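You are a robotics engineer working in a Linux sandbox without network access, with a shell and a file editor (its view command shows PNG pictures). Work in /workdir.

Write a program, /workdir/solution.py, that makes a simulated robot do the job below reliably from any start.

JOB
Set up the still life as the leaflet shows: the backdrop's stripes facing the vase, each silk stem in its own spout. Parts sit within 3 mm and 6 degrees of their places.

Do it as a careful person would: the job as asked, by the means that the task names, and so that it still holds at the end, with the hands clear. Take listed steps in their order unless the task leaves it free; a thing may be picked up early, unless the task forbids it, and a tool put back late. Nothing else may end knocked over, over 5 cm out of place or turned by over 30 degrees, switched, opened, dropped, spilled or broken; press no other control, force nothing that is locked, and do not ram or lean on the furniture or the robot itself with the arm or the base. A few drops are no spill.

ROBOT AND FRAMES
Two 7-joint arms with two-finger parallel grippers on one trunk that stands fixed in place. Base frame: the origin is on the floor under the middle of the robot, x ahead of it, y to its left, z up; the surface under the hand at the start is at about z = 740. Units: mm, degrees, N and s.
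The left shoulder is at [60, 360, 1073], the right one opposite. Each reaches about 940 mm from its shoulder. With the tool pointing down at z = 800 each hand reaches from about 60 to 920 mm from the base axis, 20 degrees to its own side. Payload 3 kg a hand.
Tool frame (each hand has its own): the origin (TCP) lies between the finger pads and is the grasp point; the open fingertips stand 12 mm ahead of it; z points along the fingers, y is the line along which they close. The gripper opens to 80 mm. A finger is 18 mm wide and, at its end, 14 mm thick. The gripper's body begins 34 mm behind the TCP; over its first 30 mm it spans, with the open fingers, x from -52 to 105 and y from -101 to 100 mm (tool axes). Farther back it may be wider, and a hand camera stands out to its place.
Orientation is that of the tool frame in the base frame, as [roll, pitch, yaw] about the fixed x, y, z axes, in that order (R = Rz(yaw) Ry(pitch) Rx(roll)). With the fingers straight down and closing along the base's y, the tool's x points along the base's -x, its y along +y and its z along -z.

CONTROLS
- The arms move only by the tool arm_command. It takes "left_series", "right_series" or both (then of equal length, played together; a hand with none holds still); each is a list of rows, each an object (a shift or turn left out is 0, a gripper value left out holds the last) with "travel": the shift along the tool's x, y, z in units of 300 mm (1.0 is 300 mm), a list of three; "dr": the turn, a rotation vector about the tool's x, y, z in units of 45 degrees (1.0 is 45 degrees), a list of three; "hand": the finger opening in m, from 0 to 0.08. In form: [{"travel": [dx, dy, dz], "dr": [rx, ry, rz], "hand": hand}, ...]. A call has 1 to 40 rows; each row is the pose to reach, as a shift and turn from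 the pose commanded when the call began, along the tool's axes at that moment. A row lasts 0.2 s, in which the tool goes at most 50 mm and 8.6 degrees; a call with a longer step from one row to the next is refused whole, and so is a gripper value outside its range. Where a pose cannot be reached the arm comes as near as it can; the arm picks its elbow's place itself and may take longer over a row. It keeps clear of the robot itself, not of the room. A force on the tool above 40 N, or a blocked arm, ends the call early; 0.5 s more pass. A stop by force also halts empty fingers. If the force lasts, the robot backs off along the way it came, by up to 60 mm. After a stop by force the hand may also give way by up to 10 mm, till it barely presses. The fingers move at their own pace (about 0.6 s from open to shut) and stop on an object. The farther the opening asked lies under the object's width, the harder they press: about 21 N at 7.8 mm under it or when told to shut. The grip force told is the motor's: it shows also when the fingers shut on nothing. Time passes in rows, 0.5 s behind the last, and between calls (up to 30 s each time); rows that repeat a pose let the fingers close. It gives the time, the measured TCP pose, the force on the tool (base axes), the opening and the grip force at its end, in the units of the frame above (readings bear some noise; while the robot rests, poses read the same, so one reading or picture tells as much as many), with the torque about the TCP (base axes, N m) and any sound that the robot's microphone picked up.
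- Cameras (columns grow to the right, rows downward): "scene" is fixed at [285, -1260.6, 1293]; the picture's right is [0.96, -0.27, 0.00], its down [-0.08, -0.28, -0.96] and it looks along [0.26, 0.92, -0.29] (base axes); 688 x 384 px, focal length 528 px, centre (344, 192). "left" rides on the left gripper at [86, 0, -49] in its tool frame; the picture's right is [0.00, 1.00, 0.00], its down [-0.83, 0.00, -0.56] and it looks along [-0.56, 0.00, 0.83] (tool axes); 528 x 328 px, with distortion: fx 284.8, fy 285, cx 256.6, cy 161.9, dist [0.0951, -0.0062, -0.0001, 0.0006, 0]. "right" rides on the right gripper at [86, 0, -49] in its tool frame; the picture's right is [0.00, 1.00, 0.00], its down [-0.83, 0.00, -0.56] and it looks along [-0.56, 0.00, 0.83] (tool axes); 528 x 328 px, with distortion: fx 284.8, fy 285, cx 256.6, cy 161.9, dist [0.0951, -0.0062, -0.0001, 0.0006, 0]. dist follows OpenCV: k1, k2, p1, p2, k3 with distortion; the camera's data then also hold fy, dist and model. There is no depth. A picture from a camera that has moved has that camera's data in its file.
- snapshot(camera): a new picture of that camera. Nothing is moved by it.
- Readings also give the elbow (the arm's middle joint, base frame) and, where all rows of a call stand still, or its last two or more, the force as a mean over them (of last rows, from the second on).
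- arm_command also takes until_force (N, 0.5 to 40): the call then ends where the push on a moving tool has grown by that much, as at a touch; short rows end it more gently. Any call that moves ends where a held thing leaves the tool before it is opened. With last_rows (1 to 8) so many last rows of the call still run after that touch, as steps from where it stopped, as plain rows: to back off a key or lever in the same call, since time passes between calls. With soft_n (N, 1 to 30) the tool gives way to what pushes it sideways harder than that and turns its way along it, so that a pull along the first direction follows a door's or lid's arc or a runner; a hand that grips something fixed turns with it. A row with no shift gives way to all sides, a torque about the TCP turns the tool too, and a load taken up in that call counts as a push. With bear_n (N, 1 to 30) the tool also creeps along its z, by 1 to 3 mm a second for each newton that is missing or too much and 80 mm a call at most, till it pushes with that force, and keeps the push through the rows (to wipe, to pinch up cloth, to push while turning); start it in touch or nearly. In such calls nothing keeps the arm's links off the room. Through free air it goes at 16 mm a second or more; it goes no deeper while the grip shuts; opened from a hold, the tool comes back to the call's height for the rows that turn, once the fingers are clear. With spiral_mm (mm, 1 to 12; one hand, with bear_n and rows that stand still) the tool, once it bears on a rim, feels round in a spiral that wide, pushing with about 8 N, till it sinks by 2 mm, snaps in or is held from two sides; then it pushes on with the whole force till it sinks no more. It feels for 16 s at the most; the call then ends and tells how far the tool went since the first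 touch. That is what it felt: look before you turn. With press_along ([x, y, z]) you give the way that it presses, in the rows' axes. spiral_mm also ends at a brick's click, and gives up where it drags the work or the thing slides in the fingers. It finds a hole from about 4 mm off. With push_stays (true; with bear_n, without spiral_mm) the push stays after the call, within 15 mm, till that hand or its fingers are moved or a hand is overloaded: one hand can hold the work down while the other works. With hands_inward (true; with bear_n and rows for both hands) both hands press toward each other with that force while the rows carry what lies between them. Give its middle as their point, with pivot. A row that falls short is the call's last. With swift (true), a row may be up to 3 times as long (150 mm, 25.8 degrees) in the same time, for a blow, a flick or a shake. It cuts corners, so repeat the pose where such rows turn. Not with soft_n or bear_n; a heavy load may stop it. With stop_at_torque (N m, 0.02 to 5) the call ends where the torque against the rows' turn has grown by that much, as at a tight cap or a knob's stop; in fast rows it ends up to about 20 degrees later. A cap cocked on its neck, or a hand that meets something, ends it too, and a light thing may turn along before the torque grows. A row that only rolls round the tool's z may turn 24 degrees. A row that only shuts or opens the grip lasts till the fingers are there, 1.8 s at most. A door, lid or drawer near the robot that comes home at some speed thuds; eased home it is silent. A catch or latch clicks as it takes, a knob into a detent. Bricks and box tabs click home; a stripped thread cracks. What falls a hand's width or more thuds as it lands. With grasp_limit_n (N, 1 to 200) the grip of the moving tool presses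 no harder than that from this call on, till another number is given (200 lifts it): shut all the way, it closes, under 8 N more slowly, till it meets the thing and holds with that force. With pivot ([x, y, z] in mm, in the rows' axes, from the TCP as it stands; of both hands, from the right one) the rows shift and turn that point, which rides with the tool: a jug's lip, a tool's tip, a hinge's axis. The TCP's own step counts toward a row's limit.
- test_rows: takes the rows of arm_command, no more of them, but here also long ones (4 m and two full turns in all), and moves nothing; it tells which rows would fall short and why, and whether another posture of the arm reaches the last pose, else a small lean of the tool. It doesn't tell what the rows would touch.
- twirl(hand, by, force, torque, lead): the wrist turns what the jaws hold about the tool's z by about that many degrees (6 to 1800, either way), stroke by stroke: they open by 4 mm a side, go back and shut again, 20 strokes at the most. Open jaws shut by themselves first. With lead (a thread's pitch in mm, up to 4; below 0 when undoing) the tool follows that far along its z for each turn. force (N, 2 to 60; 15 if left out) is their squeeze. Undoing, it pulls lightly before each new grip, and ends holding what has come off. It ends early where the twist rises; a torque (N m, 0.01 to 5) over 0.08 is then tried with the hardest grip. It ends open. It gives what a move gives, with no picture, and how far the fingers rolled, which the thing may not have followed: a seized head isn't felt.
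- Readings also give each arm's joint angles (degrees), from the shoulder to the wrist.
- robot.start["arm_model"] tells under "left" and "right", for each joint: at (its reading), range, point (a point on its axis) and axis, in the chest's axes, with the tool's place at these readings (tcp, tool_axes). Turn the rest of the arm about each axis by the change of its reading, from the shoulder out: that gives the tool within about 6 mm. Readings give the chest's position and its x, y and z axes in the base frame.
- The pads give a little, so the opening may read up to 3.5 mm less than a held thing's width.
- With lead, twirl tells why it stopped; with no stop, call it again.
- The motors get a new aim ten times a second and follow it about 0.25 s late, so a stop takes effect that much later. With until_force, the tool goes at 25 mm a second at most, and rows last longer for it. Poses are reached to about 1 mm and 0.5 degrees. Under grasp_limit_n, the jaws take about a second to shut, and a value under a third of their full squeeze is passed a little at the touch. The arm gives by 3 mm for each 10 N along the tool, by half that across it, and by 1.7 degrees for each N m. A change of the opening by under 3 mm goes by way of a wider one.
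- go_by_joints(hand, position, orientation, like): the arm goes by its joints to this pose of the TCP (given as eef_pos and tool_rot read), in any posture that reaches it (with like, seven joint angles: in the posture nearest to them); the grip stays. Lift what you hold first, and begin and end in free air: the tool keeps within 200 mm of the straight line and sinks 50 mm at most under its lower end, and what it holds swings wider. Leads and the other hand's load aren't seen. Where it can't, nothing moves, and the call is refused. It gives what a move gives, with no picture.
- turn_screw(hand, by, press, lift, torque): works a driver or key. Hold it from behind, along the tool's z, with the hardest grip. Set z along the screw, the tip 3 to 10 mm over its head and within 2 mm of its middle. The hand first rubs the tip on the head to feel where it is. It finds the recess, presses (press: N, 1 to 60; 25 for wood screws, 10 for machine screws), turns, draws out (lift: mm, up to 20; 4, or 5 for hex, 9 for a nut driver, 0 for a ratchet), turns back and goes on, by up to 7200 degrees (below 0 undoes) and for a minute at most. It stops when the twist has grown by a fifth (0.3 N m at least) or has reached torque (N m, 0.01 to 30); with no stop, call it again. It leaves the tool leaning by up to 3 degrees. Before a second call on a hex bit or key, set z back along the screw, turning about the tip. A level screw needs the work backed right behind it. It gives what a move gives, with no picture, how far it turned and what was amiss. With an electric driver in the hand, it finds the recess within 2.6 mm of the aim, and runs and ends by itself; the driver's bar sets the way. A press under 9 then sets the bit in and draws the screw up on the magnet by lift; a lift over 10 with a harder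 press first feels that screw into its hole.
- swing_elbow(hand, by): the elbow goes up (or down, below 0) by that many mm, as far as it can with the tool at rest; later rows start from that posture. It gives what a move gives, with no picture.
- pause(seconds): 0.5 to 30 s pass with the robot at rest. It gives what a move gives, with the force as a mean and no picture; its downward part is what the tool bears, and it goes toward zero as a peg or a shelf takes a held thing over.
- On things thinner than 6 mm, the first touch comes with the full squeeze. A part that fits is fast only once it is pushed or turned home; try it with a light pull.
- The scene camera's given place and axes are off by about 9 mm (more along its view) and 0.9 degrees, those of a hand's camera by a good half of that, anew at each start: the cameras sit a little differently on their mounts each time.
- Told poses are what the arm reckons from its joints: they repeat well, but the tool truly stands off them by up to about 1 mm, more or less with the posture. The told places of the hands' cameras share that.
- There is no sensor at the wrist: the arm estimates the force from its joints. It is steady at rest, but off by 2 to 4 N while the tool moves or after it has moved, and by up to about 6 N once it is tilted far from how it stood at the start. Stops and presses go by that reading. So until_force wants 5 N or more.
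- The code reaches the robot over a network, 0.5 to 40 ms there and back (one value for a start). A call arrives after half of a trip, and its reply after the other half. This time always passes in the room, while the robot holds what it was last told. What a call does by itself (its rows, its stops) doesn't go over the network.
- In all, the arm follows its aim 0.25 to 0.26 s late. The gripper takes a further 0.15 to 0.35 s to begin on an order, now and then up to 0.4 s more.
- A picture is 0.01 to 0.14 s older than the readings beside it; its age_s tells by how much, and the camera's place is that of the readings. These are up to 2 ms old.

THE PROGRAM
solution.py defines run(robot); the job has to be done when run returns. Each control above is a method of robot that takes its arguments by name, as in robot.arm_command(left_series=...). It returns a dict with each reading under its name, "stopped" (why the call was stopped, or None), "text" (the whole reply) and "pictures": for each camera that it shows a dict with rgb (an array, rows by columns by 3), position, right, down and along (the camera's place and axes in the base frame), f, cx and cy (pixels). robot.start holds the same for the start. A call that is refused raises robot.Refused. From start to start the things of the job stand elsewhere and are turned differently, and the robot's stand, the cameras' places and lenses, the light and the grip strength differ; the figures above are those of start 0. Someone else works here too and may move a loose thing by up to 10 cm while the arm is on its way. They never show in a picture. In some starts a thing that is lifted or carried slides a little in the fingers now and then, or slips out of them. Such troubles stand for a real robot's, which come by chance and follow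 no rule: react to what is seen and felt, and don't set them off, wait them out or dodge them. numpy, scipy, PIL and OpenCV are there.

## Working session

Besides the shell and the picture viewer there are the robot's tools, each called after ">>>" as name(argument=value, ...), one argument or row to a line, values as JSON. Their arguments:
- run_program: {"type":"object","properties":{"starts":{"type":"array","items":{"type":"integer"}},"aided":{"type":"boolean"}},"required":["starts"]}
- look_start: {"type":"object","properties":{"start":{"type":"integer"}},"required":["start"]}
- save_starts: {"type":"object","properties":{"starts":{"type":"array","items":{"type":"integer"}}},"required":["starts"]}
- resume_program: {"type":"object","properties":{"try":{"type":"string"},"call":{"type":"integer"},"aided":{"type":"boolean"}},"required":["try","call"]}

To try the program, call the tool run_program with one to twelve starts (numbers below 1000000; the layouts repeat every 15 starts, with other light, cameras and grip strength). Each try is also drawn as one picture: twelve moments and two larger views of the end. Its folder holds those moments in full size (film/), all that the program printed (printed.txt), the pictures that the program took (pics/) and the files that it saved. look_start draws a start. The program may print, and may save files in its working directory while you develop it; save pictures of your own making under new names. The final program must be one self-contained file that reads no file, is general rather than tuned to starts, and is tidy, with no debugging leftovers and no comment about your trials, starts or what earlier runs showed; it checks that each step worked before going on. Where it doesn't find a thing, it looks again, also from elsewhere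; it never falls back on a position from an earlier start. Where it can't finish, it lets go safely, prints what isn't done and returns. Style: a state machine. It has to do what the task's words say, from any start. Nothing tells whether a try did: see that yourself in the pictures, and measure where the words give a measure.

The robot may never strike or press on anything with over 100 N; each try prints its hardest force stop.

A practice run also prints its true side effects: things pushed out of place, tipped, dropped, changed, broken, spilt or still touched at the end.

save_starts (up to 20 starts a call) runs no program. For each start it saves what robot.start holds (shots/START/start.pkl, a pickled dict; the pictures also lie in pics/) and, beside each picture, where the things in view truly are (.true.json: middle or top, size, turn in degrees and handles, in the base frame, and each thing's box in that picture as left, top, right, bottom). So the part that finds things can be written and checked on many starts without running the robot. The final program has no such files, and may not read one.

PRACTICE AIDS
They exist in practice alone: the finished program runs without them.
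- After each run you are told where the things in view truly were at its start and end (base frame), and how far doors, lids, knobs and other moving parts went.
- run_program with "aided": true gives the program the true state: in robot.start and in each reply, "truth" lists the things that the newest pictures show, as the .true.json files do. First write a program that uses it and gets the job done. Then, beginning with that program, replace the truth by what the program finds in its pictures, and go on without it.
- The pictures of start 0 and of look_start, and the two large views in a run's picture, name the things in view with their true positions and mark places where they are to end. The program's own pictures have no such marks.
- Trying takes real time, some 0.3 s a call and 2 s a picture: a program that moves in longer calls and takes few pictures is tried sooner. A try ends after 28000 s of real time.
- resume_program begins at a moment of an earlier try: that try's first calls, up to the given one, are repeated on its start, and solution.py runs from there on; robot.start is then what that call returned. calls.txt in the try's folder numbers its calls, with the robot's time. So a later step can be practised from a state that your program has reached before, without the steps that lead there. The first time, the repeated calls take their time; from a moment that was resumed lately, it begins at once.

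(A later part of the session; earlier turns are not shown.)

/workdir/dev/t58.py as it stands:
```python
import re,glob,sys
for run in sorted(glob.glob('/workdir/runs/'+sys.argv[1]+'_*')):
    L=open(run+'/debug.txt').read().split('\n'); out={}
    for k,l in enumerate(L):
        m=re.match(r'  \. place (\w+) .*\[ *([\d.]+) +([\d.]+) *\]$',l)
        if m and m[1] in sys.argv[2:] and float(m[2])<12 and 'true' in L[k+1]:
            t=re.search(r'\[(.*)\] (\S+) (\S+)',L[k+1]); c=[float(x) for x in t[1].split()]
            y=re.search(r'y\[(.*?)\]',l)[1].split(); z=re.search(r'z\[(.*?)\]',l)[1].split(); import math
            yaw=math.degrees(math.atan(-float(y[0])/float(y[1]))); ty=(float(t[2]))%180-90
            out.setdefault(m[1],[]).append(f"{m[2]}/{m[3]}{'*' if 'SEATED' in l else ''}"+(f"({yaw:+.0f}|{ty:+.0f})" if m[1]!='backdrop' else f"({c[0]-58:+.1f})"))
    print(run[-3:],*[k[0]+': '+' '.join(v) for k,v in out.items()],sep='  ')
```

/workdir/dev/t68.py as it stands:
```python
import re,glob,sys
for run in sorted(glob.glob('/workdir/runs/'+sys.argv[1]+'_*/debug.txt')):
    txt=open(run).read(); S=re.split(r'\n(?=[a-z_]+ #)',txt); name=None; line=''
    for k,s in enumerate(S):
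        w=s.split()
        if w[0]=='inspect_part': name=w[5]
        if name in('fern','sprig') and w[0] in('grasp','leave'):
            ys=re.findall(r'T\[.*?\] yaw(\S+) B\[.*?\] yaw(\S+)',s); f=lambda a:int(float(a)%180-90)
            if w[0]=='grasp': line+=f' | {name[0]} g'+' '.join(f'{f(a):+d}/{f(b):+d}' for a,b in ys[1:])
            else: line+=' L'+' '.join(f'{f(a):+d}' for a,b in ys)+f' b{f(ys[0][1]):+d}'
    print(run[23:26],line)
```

```bash
cd /workdir/dev; python3 t68.py 039 | cut -c1-220; python3 t58.py 039 sprig fern backdrop
```

```text
303  | s g+0/+1 +0/+1 +0/+1 L-1 -1 -1 b+1 | f g+0/+0 +1/+0 +0/+0 L+6 +8 +8 b+2
307  | s g-3/-2 -4/-2 -4/-2 L-1 -1 -1 b+1 | f g+0/+0 +0/+0 +0/+0 L+4 +4 +4 b+1
412  | s g-4/-3 -4/-3 -4/-3 L+3 +3 +3 b+1 | f g+0/+0 +0/+0 +0/+0 L+1 +0 +0 b+1
414  | f g+0/+0 +1/+0 +1/+0
416  | s g+0/+1 +0/+1 +0/+1 L+0 +1 +1 b+0 | f g+0/+0 +1/+0 +1/-1 L-1 -2 -2 b-1
417  | s g+0/+1 +0/+1 +0/+1 L-1 -1 -1 b+0 | f g+0/+0 +0/+0 +0/+0 L+0 +0 +0 b+0
418  | s g+0/+1 +0/+1 +0/+1 L-3 -2 -2 b-1 | f g+0/+0 +0/+0 +2/+0 L+2 +1 +1 b-1
450  | s g+0/+1 +0/+1 +0/+1 L+1 +1 +1 b+2 | f g+0/-1 -1/-1 -1/+0 L+3 +4 +4 b+1
452  | s g+0/+0 +0/+0 +0/+0 L-2 -2 -2 b-1 | f g+0/+0 +0/+0 +0/+0 L-2 -4 -4 b-3
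455  | s g+0/+1 +0/+1 +0/+1 L-1 -1 -1 b+0 | f g+0/+0 +2/+0 +3/+0 L-2 -3 -3 b+0
459  | f g+0/+0 +1/+0 +1/+0 | s g+0/+0 +0/+0 +0/+0 L+0 +2 +2 b+0 | f g+65/+65 +65/+65 +65/+64 L-3 -3 -3 b+1 | f g-3/-3 -3/-3 L+0 +0 +0 b+0
461  | s g+0/+1 +0/+1 -1/+0 L-1 +0 +0 b+0 | f g+0/+0 +0/+0 +0/+0 L-6 -8 -8 b-1 | f g-8/-9 -7/-9 L+1 +1 +1 b-1
303  b: 2.9/1.5(+2.0)  s: 2.2/3.6*(-0|-1) 2.4/4.3*(+1|-2)  f: 1.9/5.7*(+7|+8)
307  b: 2.3/1.1(+1.6) 3./1.4(+1.6)  s: 1.7/4.*(-0|-1) 2.5/4.3*(+1|+0)  f: 1.1/4.3*(+3|+4)
412  b: 0.7/0.5*(+0.0)  s: 1.7/4.3*(+4|+3) 2.6/5.3*(+6|+4)  f: 1.5/4.1*(-1|+0) 1.8/6.2*(-4|+0)
414  b: 0.4/0.1*(+0.1)
416  b: 2.6/1.2(+2.3) 1./0.3*(+0.3)  s: 2.5/4.4*(+1|+1) 2.4/6.5*(+6|+5)  f: 1.8/4.2*(-3|-2) 2.5/5.3*(-4|-2)
417  b: 0.7/0.1*(-0.4)  s: 2.1/4.2*(+0|-1)  f: 1.8/4.3*(-2|+0)
418  b: 4.8/2.2(-4.7) 5./2.4(+6.3) 0.9/0.6*(+0.3) 0.9/0.5*(+0.3)  s: 2.3/4.*(-1|-2)  f: 1.7/4.2*(+1|+1)
450  b: 1.9/0.9(-1.4) 0.9/0.4*(-1.4) 1.7/0.8*(-1.4)  s: 2.4/4.5*(+4|+1)  f: 1.1/4.3*(+4|+4)
452  b: 0.6/0.3*(+0.0)  s: 1.7/3.7*(-1|-2) 2.2/6.5*(+5|+3)  f: 1.8/4.5*(-5|-4)
455  b: 0.7/0.4*(-0.9) 0.3/0.2*(-0.9)  s: 2.4/4.1*(-0|-1) 2.3/4.6*(+2|+0)  f: 2.1/5.*(-4|-3) 1.3/6.4*(-7|-3)
459  b: 0.8/0.2*(+0.1)  s: 1.8/4.*(+1|+2) 2.5/5.*(+4|+2)  f: 2./4.1*(+0|+0) 2./4.1*(+1|+0)
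461  b: 6.5/3.(+6.1) 0.8/0.1*(+0.1)  s: 2.1/4.4*(-0|+0) 2.2/5.2*(+3|+0)  f: 2.2/7.9(-9|-8)
```

```bash
cd /workdir/dev; grep -n '!!' ../runs/039_start418/debug.txt | cut -c1-150; n=$(grep -n '!! the backdrop is not' ../runs/039_start418/debug.txt | head -1 | cut -d: -f1); sed -n "$((n-22)),$((n+40))p" ../runs/039_start418/debug.txt | sed 's/  */ /g; s/\[ /[/g' | cut -c1-190
```

```text
110:!! the backdrop is not where it should be
116:!! search: the right arm was stopped on its way: stopped (right hand): the force on the tool passed its limit at 40 N (the readings are from after
593:!! The still life is set up.
 . view 30 right az40 el25 eye [-160. -176. 205.]
 . fit#35 stage v[28, 29, 30] sh0.70 met[159, 233, 261] d[-0. -0. 0.] r[0. -0. 0.] [-0. -0. 0.] z[-0. -0. 1.] y[-0. 1. 0.]
 . fit#36 backdrop_seated v[28, 29, 30] sh0.73 met[0, 126, 167] d[0.8 -0. -0.3] r[0.1 -2.5 0.2] [58.3 -1. -0.1] z[-0.04 0. 1. ] y[-0. 1. -0.]
 . view 31 left az-30 el25 eye [-176. 136. 203.]
 . view 32 left az20 el25 eye [-199. -86. 203.]
 . fit#37 stage v[28, 29, 30, 31, 32] sh0.72 met[159, 233, 261, 229, 226] d[-0. 0. 0.] r[0. -0. 0.] [-0. 0. 0.] z[-0. -0. 1.] y[-0. 1. 0.]
 . fit#38 backdrop_seated v[28, 29, 30, 31, 32] sh0.71 met[0, 154, 138, 107, 105] d[-0.5 0.5 0. ] r[0.1 0.1 -0.2] [57.8 -0.5 -0.1] z[-0.04 0. 1. ] y[-0. 1. -0.]
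 . view 33 right az30 el24 eye [-188. -135. 211.]
 . view 34 right az-20 el25 eye [-206. 96. 211.]
 . fit#39 stage v[28, 29, 30, 31, 32, 33, 34] sh0.74 met[159, 233, 261, 229, 226, 240, 241] d[-0. -0. 0.] r[0. -0. 0.] [-0. -0. 0.] z[-0. -0. 1.] y[-0. 1. 0.]
 . fit#40 backdrop_seated v[28, 29, 30, 31, 32, 33, 34] sh0.71 met[0, 145, 142, 102, 110, 122, 115] d[-0.2 -0.2 -0. ] r[-0. -0. 0.1] [57.6 -0.6 -0.1] z[-0.04 0. 1. ] y[-0. 1. -0.]
choose #134 t208 r253 cpu20 
 . place backdrop [57.6 -0.6 -0.1] z[-0.04 0. 1. ] y[-0. 1. -0.] [4.8 2.2]
 . true striped backdrop [53.3 0.2 125. ] -90.0 3
inspect_part #134 t208 r253 cpu21 backdrop left seat c113 o44 hold[0. 30. 228.] z[0. -0.26 -0.97]
 . view 35 left az-25 el40 eye [-140. 92. 359.]
 . view 36 left az25 el20 eye [-187. -104. 277.]
 . fit#41 backdrop_seated v[35, 36] sh0.84 met[195, 186] d[-1.8 -0.2 0.4] r[-0.1 -0. -0.1] [55.8 -0.8 0.2] z[-0.04 0. 1. ] y[-0. 1. -0.]
fetch #141 t221 r264 cpu22 backdrop left seat c110 o44 hold[0. 60. 228.] z[0. 0. -1.]
 . #142 cmd left rows5 op44.3 F[-2.0, -1.1, -0.6] 
 . view 37 left az-90 el56 eye [14. 141. 318.]
 . fit#42 backdrop_seated v[35, 36, 37] sh0.81 met[200, 190, 11] d[-0.1 0.2 -0. ] r[-0.1 0.2 -0. ] [55.7 -0.6 0.2] z[-0.04 0. 1. ] y[-0. 1. -0.]
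!! the backdrop is not where it should be
search #147 t233 r271 cpu22 
 . view 38 right az25 el59 eye [-85. -61. 275.]
 . MOVED striped backdrop [53.3 0.2 125. ] -90.0 -> [64.3 0.2 125. ] -90.0 3
 . view 39 right az100 el39 eye [98. -281. 252.]
 . #154 swing right to err23 extra+0.3 DETOUR op80.0 stopped (right hand): the force on the tool passed its limit at 40 N (the readings are from after the stop); the commanded pose is now th
!! search: the right arm was stopped on its way: stopped (right hand): the force on the tool passed its limit at 40 N (the readings are from after the stop); the commanded pose is now the me
recover #154 t244 r281 cpu23 
choose #154 t244 r281 cpu23 
search #154 t244 r281 cpu23 
 . view 40 left az-28 el71 eye [-5. 380. 370.]
 . view 41 left az-49 el74 eye [-117. 512. 376.]
 . view 42 left az17 el62 eye [-258. 272. 344.]
 . view 43 left az-5 el73 eye [-292. 148. 374.]
 . view 44 left az-27 el67 eye [4. 270. 361.]
 . view 45 right az29 el55 eye [-84. -123. 334.]
 . view 46 right az45 el72 eye [-2. -334. 385.]
 . view 47 right az17 el62 eye [-303. -330. 361.]
 . view 48 right az-5 el55 eye [-354. 20. 335.]
choose #183 t280 r309 cpu24 
 . place backdrop [57.4 0. 1.6] z[0.04 -0. 1. ] y[-0.01 1. 0. ] [5. 2.4]
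 . true striped backdrop [64.3 1.2 125. ] -90.0 3
inspect_part #183 t280 r310 cpu24 backdrop left seat c113 o44 hold[0. 60. 228.] z[0. 0. -1.]
 . view 49 left az-0 el40 eye [-150. 3. 359.]
 . view 50 left az-50 el20 eye [-100. 198. 280.]
 . fit#44 backdrop_seated v[49, 50] sh0.86 met[186, 196] d[-2.3 2. -1.1] r[-0.2 0.8 -0.5] [55. 2. 0.6] z[0.05 0. 1. ] y[-0. 1. -0.]
fetch #190 t292 r318 cpu25 backdrop left seat c103 o44 hold[0. 60. 228.] z[0. 0. -1.]
 . #191 cmd left rows5 op44.3 F[-2.7, -1.7, 0.4] 
 . view 51 left az-90 el56 eye [13. 144. 323.]
 . fit#45 backdrop_seated v[49, 50, 51] sh0.89 met[186, 195, 90] d[0.4 0.5 0.1] r[0. -0.1 -0. ] [55.4 2.5 0.7] z[0.05 0. 1. ] y[-0. 1. -0.]
grasp #195 t299 r323 cpu26 
 . #196 cmd left rows6 op44.3 F[-1.8, -0.7, 0.0] 
 . #197 cmd left rows10 op44.3 F[-3.2, -4.7, 0.3] 
 . #198 cmd left rows5 op2.9 F[-2.7, -3.1, 0.3] 
leave #198 t305 r326 cpu26 
 . #200 cmd left rows4 op2.9 F[-3.4, 0.8, 3.1] T[58.3 -0.8 125. ] yaw-90 B[58. 1.4 125.7] yaw-90 
 . #202 cmd left rows5 op5.5 F[0.3, -2.1, -1.1] T[59.3 -0.8 125. ] yaw-90 B[57.1 0.2 125. ] yaw-90 
 . #204 cmd left rows5 op9.1 F[-0.7, -2.9, -1.6] T[58.3 -0.8 125. ] yaw-90 B[57.2 0.2 125. ] yaw-90 
 . #206 cmd left rows5 op44.1 F[-1.3, -3.4, -1.5] T[58.3 -0.8 125. ] yaw-90 B[57.2 0.2 125. ] yaw-90 
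 . #208 cmd left rows6 op44.1 F[-2.7, -2.5, 1.5] T[58.3 -0.8 125. ] yaw-90 B[58.1 1.2 175.1] yaw-90 
check #208 t313 r337 cpu26 
```

```bash
cd /workdir; ls dev; wc -l dev/src/*.py; cat dev/build.sh
```

```text
ba.py
base.py
build.sh
dv.py
ed.py
final_036.py
kin.py
layouts.pkl
leafdata.pkl
lg
lq
mont.py
ov.py
pl.py
src
src_old3
src_old4
src_old5
src_old6
src_old7
src_old8
t1.py
t10.py
t11.py
t12.py
t13.py
t14.py
t15.py
t16.py
t2.py
t20.py
t21.py
t22.py
t23.py
t24.py
t25.py
t26.py
t27.py
t28.py
t29.py
t3.py
t30.py
t31.py
t32.py
t33.py
t34.py
t35.py
t36.py
t37.py
t38.py
t39.py
t4.py
t40.py
t41.py
t42.py
t43.py
t44.py
t5.py
t50.py
t51.py
t52.py
t53.py
t54.py
t55.py
t56.py
t57.py
t58.py
t59.py
t6.py
t60.py
t61.py
t62.py
t63.py
t64.py
t65.py
t66.py
t67.py
t68.py
t69.py
t7.py
t70.py
t71.py
t72.py
t73.py
t74.py
t75.py
t76.py
t77.py
t8.py
t9.py
vis.py
vv.py
x1.py
x10.py
x11.py
x12.py
x13.py
x2.py
x3.py
x4.py
x5.py
x6.py
x7.py
x8.py
x9.py
xbase.py
xlog.py
   109 dev/src/a_head.py
   433 dev/src/b_arm.py
   321 dev/src/c_view.py
   349 dev/src/d_parts.py
   188 dev/src/e_find.py
   257 dev/src/f_bench.py
   230 dev/src/g_plan.py
   451 dev/src/h_job.py
  2338 total
#!/bin/bash
# build.sh [extra file]: concatenates the sources into solution.py
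cd /workdir/dev; if [ -n "$1" ]; then cat src/[a-y]_*.py "$@" > ../solution.py; else cat src/*.py > ../solution.py; fi; python3 -m py_compile ../solution.py; wc -l ../solution.py
```

```bash
cd /workdir/dev; cat src/f_bench.py
```

```text
# ---------------------------------------------------------------- the bench and the ways of looking at it

def sight_line(azimuth, elevation):
    return turn(Z, azimuth) @ turn(Y, elevation) @ X


def eye_pose(target, distance, azimuth, elevation, roll=0):
    """The tool pose from which the hand's camera looks at a point."""
    sight = sight_line(azimuth, elevation)
    return pose(target - distance * sight, axes(sight, turn(Z, azimuth) @ Y) @ turn(Z, roll)) @ inv(CAMERA)


class Bench:
    """What is known of the table and the things on it."""

    # Where to look from for an overall view: hand, point in the stage's frame, azimuth, elevation.
    ROUND = [("left", (70, 340, 0), -30, 85), ("left", (-60, 400, 0), -60, 68), ("left", (-70, 290, 0), 10, 55),
             ("left", (-160, 130, 0), -15, 66), ("left", (140, 170, 0), -15, 75), ("right", (150, 20, 0), 25, 72),
             ("right", (60, -260, 0), 30, 70), ("right", (-120, -280, 0), 10, 62), ("right", (-130, -20, 0), 0, 62)]

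    def __init__(self, robot):
        self.readings = {k: v for k, v in robot.start.items() if k != "pictures"}
        self.arms = {name: Arm(robot, name, self.readings) for name in HANDS}
        self.stage = self.leaflet = None
        self.places = {}
        self.leeway = dict.fromkeys(PARTS, 1.0)
        self.searching = True
        self.eyes, self.shunned = [], []
        self.random = np.random.default_rng(1)

    def other(self, arm):
        return self.arms[HANDS[1 - HANDS.index(arm.name)]]

    def nearest_arm(self, point):
        return self.arms["left" if point[1] > 0 else "right"]

    def base_of(self, name):
        """The pose of what a part belongs on: level, at its due height and turned the way of the stage."""
        base = PARTS[name].base
        if base == "stage":
            return self.stage
        T, seat = self.places[base], self.seat_of(base)
        return pose((*T[:2, 3], seat[2, 3]), axes(Z, T[:3, 0] * np.sign(T[:3, 0] @ seat[:3, 0])))

    def seat_of(self, name):
        """Where a part belongs, or None while what is to bear it is not in place."""
        if PARTS[name].base == "stage" or self.is_seated(PARTS[name].base):
            return self.base_of(name) @ PARTS[name].seat
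        return None

    def is_seated(self, name):
        return (self.misfit(name) < self.leeway[name] * np.array(PARTS[name].tolerance)).all()

    def misfit(self, name):
        seat = self.seat_of(name)
        return np.full(2, np.inf) if seat is None or name not in self.places else PARTS[name].misfit(self.places[name], seat)

    def is_sunk(self, name):
        """Whether its lower end sticks in a hole or a slot."""
        T = self.places[name]
        return T[2, 2] > 0.6 and Space(self.solids(name)).distance(apply(T, line(2 * Z, 26 * Z, 4))).min() < -1.5

    def shape_of(self, name):
        """The looks of a part with its lower end hidden, if it is."""
        return PARTS[name].sunk_shape if self.is_sunk(name) else None

    def furniture(self):
        if self.stage is None:
            return [ROBOT_BASE, block(np.eye(4), (300, -2000, 0), (2000, 2000, 1015)),
                    block(np.eye(4), (1000, -2000, 0), (2000, 2000, 2500))]
        leaflet = self.stage @ pose((135, -255, TABLE_LEVEL)) if self.leaflet is None else self.leaflet
        half = 260 if self.leaflet is None else 214
        return [ROBOT_BASE, block(leaflet @ LEAFLET_LEAN, (-3, -half, 0), (200, half, 332)),
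                *(block(self.stage, *box) for box in ROOM + ON_TABLE)]

    def solids(self, without=None):
        """The room and the parts at their places."""
        return self.furniture() + [b for name, T in self.places.items() if name != without for b in PARTS[name].blocks(T)]

    def space(self, arm=None, without=None):
        """The solids, the room that parts not yet found may take up and, for one arm, the other arm."""
        blocks = self.solids(without)
        if self.stage is not None and self.searching:
            blocks.append(block(self.stage, (-300, -500, 0), (400, 500, 145)))
            if "backdrop" not in self.places:
                blocks.append(block(self.stage @ HOLDER, (-15, -230, 0), (15, 230, 252)))
        return Space(blocks, NOTHING if arm is None else self.other(arm).body())

    def look(self, arm):
        blocks = []
        if self.stage is not None:
            blocks = [block(self.stage, *box) for box in ON_TABLE]
            if "backdrop" in self.places:
                blocks.append(block(self.places["backdrop"], (-1.5, -130, 0), (1.5, 130, 250)))
        other = self.other(arm)
        return arm.look(blocks, other.body(hand=hand_balls(other.opening)))

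    def clear_of_stems(self, views, name):
        """The views without what the stems cover, but for this one."""
        spheres = [PARTS[other].balls_at(T) for other, T in self.places.items() if other in STEMS and other != name]
        return [view.behind(np.concatenate([NOTHING, *spheres])) for view in views]

    def go(self, arm, poses, costs, space=None):
        """Goes to the handiest of some tool poses, if there is one that it can get to."""
        space = self.space(arm) if space is None else space
        poses = np.array(poses)
        room = space.hand_room(poses, arm.hand)
        costs = np.array(costs, float) + 0.5 * np.maximum(0, 50 - room)
        guess = costs + [0.02 * d + 0.15 * a for d, a in (gap(arm.T, T) for T in poses)]
        found = []
        for k in np.argsort(guess):
            if not np.isfinite(costs[k]) or len(found) >= 6 and guess[k] > min(found)[0] - 15 or len(found) >= 14:
                break
            way = arm.posture([poses[k]], space, margin=20) if room[k] > 25 else None
            if way:
                found.append((way[1] + costs[k], k, way[0][0]))
        for _, k, q in sorted(found)[:5]:
            route = arm.route(q, space)
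            if route:
                with contextlib.suppress(Barred):
                    arm.travel(route, poses[k])
                    return True
        return False

    def park(self, arm):
        side = 1 if arm.name == "left" else -1
        rest = [pose((x, side * y, z), TOOL_DOWN) for x, y, z in ((340, 560, 1170), (380, 620, 1220), (300, 500, 1250))]
        if min(gap(arm.T, T)[0] for T in rest) > 20 and not self.go(arm, rest, (0, 20, 20)):
            raise Trouble(f"the {arm.name} arm cannot get out of the way")

    def glance(self, arm, target, distance, azimuth, elevation):
        """A picture from about this direction, in a list that is empty if there is no way to take it."""
        self.park(self.other(arm))
        changes = list(itertools.product((0, 60), (0, -20, 20), (0, 10, -15), (0, -35, 35)))
        poses = [eye_pose(target, distance + d, azimuth + a, elevation + e, r) for d, a, e, r in changes]
        return [self.look(arm)] if self.go(arm, poses, np.abs(changes) @ [0.3, 1, 1.5, 0.5]) else []

    def pictures(self, arm, targets, ways, costs, count, along=None, space=None, landmarks=None):
        """Pictures of some points from the best of some ways of looking, from directions that differ well.

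        along: the direction of a stem, round which the directions are to differ.
        landmarks: further points that should be in the pictures, clear of the fingers.
        """
        target, other, views = np.mean(targets, axis=0), self.other(arm), []
        poses = np.array([eye_pose(target, *way) for way in ways])
        eyes, sights = (poses @ CAMERA)[:, :3, 3], (poses @ CAMERA)[:, :3, 2]
        hidden = Space(self.solids(), other.body(hand=hand_balls(other.opening))).hidden(eyes, targets)
        costs = np.where(hidden < 0.6, costs + 150 * hidden, np.inf)
        costs += 60 * sum(norm(eyes - eye) < 70 for eye in self.shunned)
        if along is not None:
            costs += 120 * (sights @ along) ** 2
        if landmarks is not None:
            x, y, z = np.moveaxis((landmarks - eyes[:, None]) @ (poses @ CAMERA)[:, :3, :3], -1, 0)
            costs += 60 * np.mean((abs(y) > 0.54 * z) | (y > 0.28 * z) & (abs(x) < 0.4 * z), axis=1)
        while len(views) < count and self.go(arm, poses, costs, space):
            views.append(self.look(arm))
            self.eyes.append(views[-1].eye)
            last = views[-1].T[:3, 2]
            apart = angle(sights, last) if along is None else angle(np.cross(sights, along), np.cross(last, along))
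            apart = np.minimum(apart, 180 - apart)
            costs = np.where(apart > 15, costs + 4 * np.maximum(0, 45 - apart), np.inf)
        return views

    def look_round(self, arm, targets, distance, count=2, along=None, facing=None):
        """Pictures from above and from the sides, with the other arm out of the way. facing: the side to be seen."""
        self.park(self.other(arm))
        ways = np.array(list(itertools.product((0, 70, 140), range(-125, 126, 25), (20, 40, 60, 75, 88), (0, -50, 50))))
        costs = abs(ways - [0, 0, 50, 0]) @ [0.3, 0, 0.4, 0.1]
        if facing is not None:
            costs += 300 * np.maximum(0, 0.6 + np.array([sight_line(a, e) for _, a, e, _ in ways]) @ facing)
        return self.pictures(arm, targets, ways + [distance, 0, 0, 0], costs, count, along)

    def watch(self, arm, targets, distance, elevation, widest, **options):
        """Pictures of the stage from the front and from this arm's side."""
        side = 1 if arm.name == "right" else -1
        ways = np.array(list(itertools.product((0, 45, 100), range(-20, widest + 1, 10), (0, 12, 28), range(-135, 181, 45))))
        costs = abs(ways - [0, 45, 0, 0]) @ [0.35, 0.15, 0.7, 0]
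        return self.pictures(arm, targets, (ways + [distance, 0, elevation, 0]) * [1, side, 1, 1], costs, 2, **options)

    def watch_seat(self, arm, name, seat, space=None):
        part, options = PARTS[name], {}
        if name in STEMS:
            options = {"along": seat[:3, 2], "landmarks": apply(self.base_of(name), lattice((0, -45, 8), (0, 45, 42), 34))}
        return self.watch(arm, apply(seat, part.foot), *part.watching, space=space, **options)

    def inspect(self, name, arm):
        """Measures a part anew from close by; returns the views, or none if it was not there."""
        part, T = PARTS[name], self.places[name]
        if name in STEMS:
            targets = apply(T, line(6 * Z, part.bare * Z, 12))
            targets = targets[Space(self.solids(name)).distance(targets) > 0.5]
            views = self.look_round(arm, targets, 190, along=T[:3, 2])
        elif name == "backdrop":
            views = self.look_round(arm, apply(T, lattice((-4, -90, 130), (-4, 90, 240), 90)), 280, facing=-T[:3, 0])
        else:
            views = self.look_round(arm, apply(T, oval(20, 42, 1.9 * part.middle[2], 6)), 190)
        views = self.clear_of_stems(views, name)
        T = refit(part, T, views, 3, self.shape_of(name)) if len(views) > 1 else None
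        if T is None:
            return []
        self.places[name] = T
        return views

    def find_stage(self):
        for name, y, azimuth in (("right", -50, 15), ("left", 50, -15), ("right", -200, 0), ("left", 250, 0)):
            for view in self.glance(self.arms[name], np.array([680, y, STAGE_HEIGHT]), 480, azimuth, 62):
                self.stage = find_stage(view)
            if self.stage is not None:
                return
        raise Trouble("the stage is not to be seen")

    def calibrate(self, arm):
        """Finds how the camera sits on this hand, and the stage's place, from views all round the stage."""
        side, views = 1 if arm.name == "right" else -1, []
        for azimuth, elevation in ((0, 56), (65, 48), (90, 86), (-45, 52), (-80, 88)):
            views += self.glance(arm, self.stage[:3, 3], 310, side * azimuth, elevation)
        top = apply(self.stage, lattice((-65, -125, 0), (40, 125, 0), 12))
        white = np.concatenate([colours[seen] for colours, seen in (view.sample(view.raw, top) for view in views)])
        white = np.median(white / white.mean(1, keepdims=True).clip(1), axis=0)
        for view in views:
            view.white, view.channels = white.astype(np.float32), {}
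        self.stage, share, mount = fit(STAGE, self.stage, views, (10, 10, 0.15, 0.02, 0.02, 2), (12, 8, 5, 3, 2, 2, 2),
                                       wobble=0.25, mount=(5, 5, 5, 0.6, 0.6, 0.6))
        if share < 0.45 or len(views) < 3:
            raise Trouble(f"the {arm.name} camera does not make out the stage")
        arm.mount, arm.white = arm.mount @ mount, white
        return views

    def overview(self, scatter):
        """Pictures of the whole table, from places that are scattered by so much."""
        views = []
        for name, point, azimuth, elevation in self.ROUND:
            x, y, a, e = self.random.uniform(-scatter, scatter, 4)
            target = apply(self.stage, np.add(point, (2 * x, 2 * y, 0)))
            views += self.glance(self.arms[name], target, 400, azimuth + a, min(elevation + e / 2, 88))
        return views

    def identify(self, names, views):
        """Enters the places of those of these parts that the views show."""
        if self.leaflet is None:
            self.leaflet = find_leaflet(views, self.stage)
        for name in names:
            if name == "backdrop":
                T = find_backdrop(views, self.stage)
                for view in views * (T is not None):
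                    view.cover([block(T, (-1.5, -130, 0), (1.5, 130, 250))])
            elif name not in STEMS:
                T = find_solid(name, views, self.stage, Space(self.furniture()), self.seat_of(name))
            if name not in STEMS and T is not None:
                self.places[name] = T
        for _ in range(2):
            stems = [name for name in names if name in STEMS and name not in self.places]
            if stems:
                seats = {name: self.seat_of(name) for name in stems}
                self.places.update(find_stems(stems, views, self.stage, self.places, seats))
```

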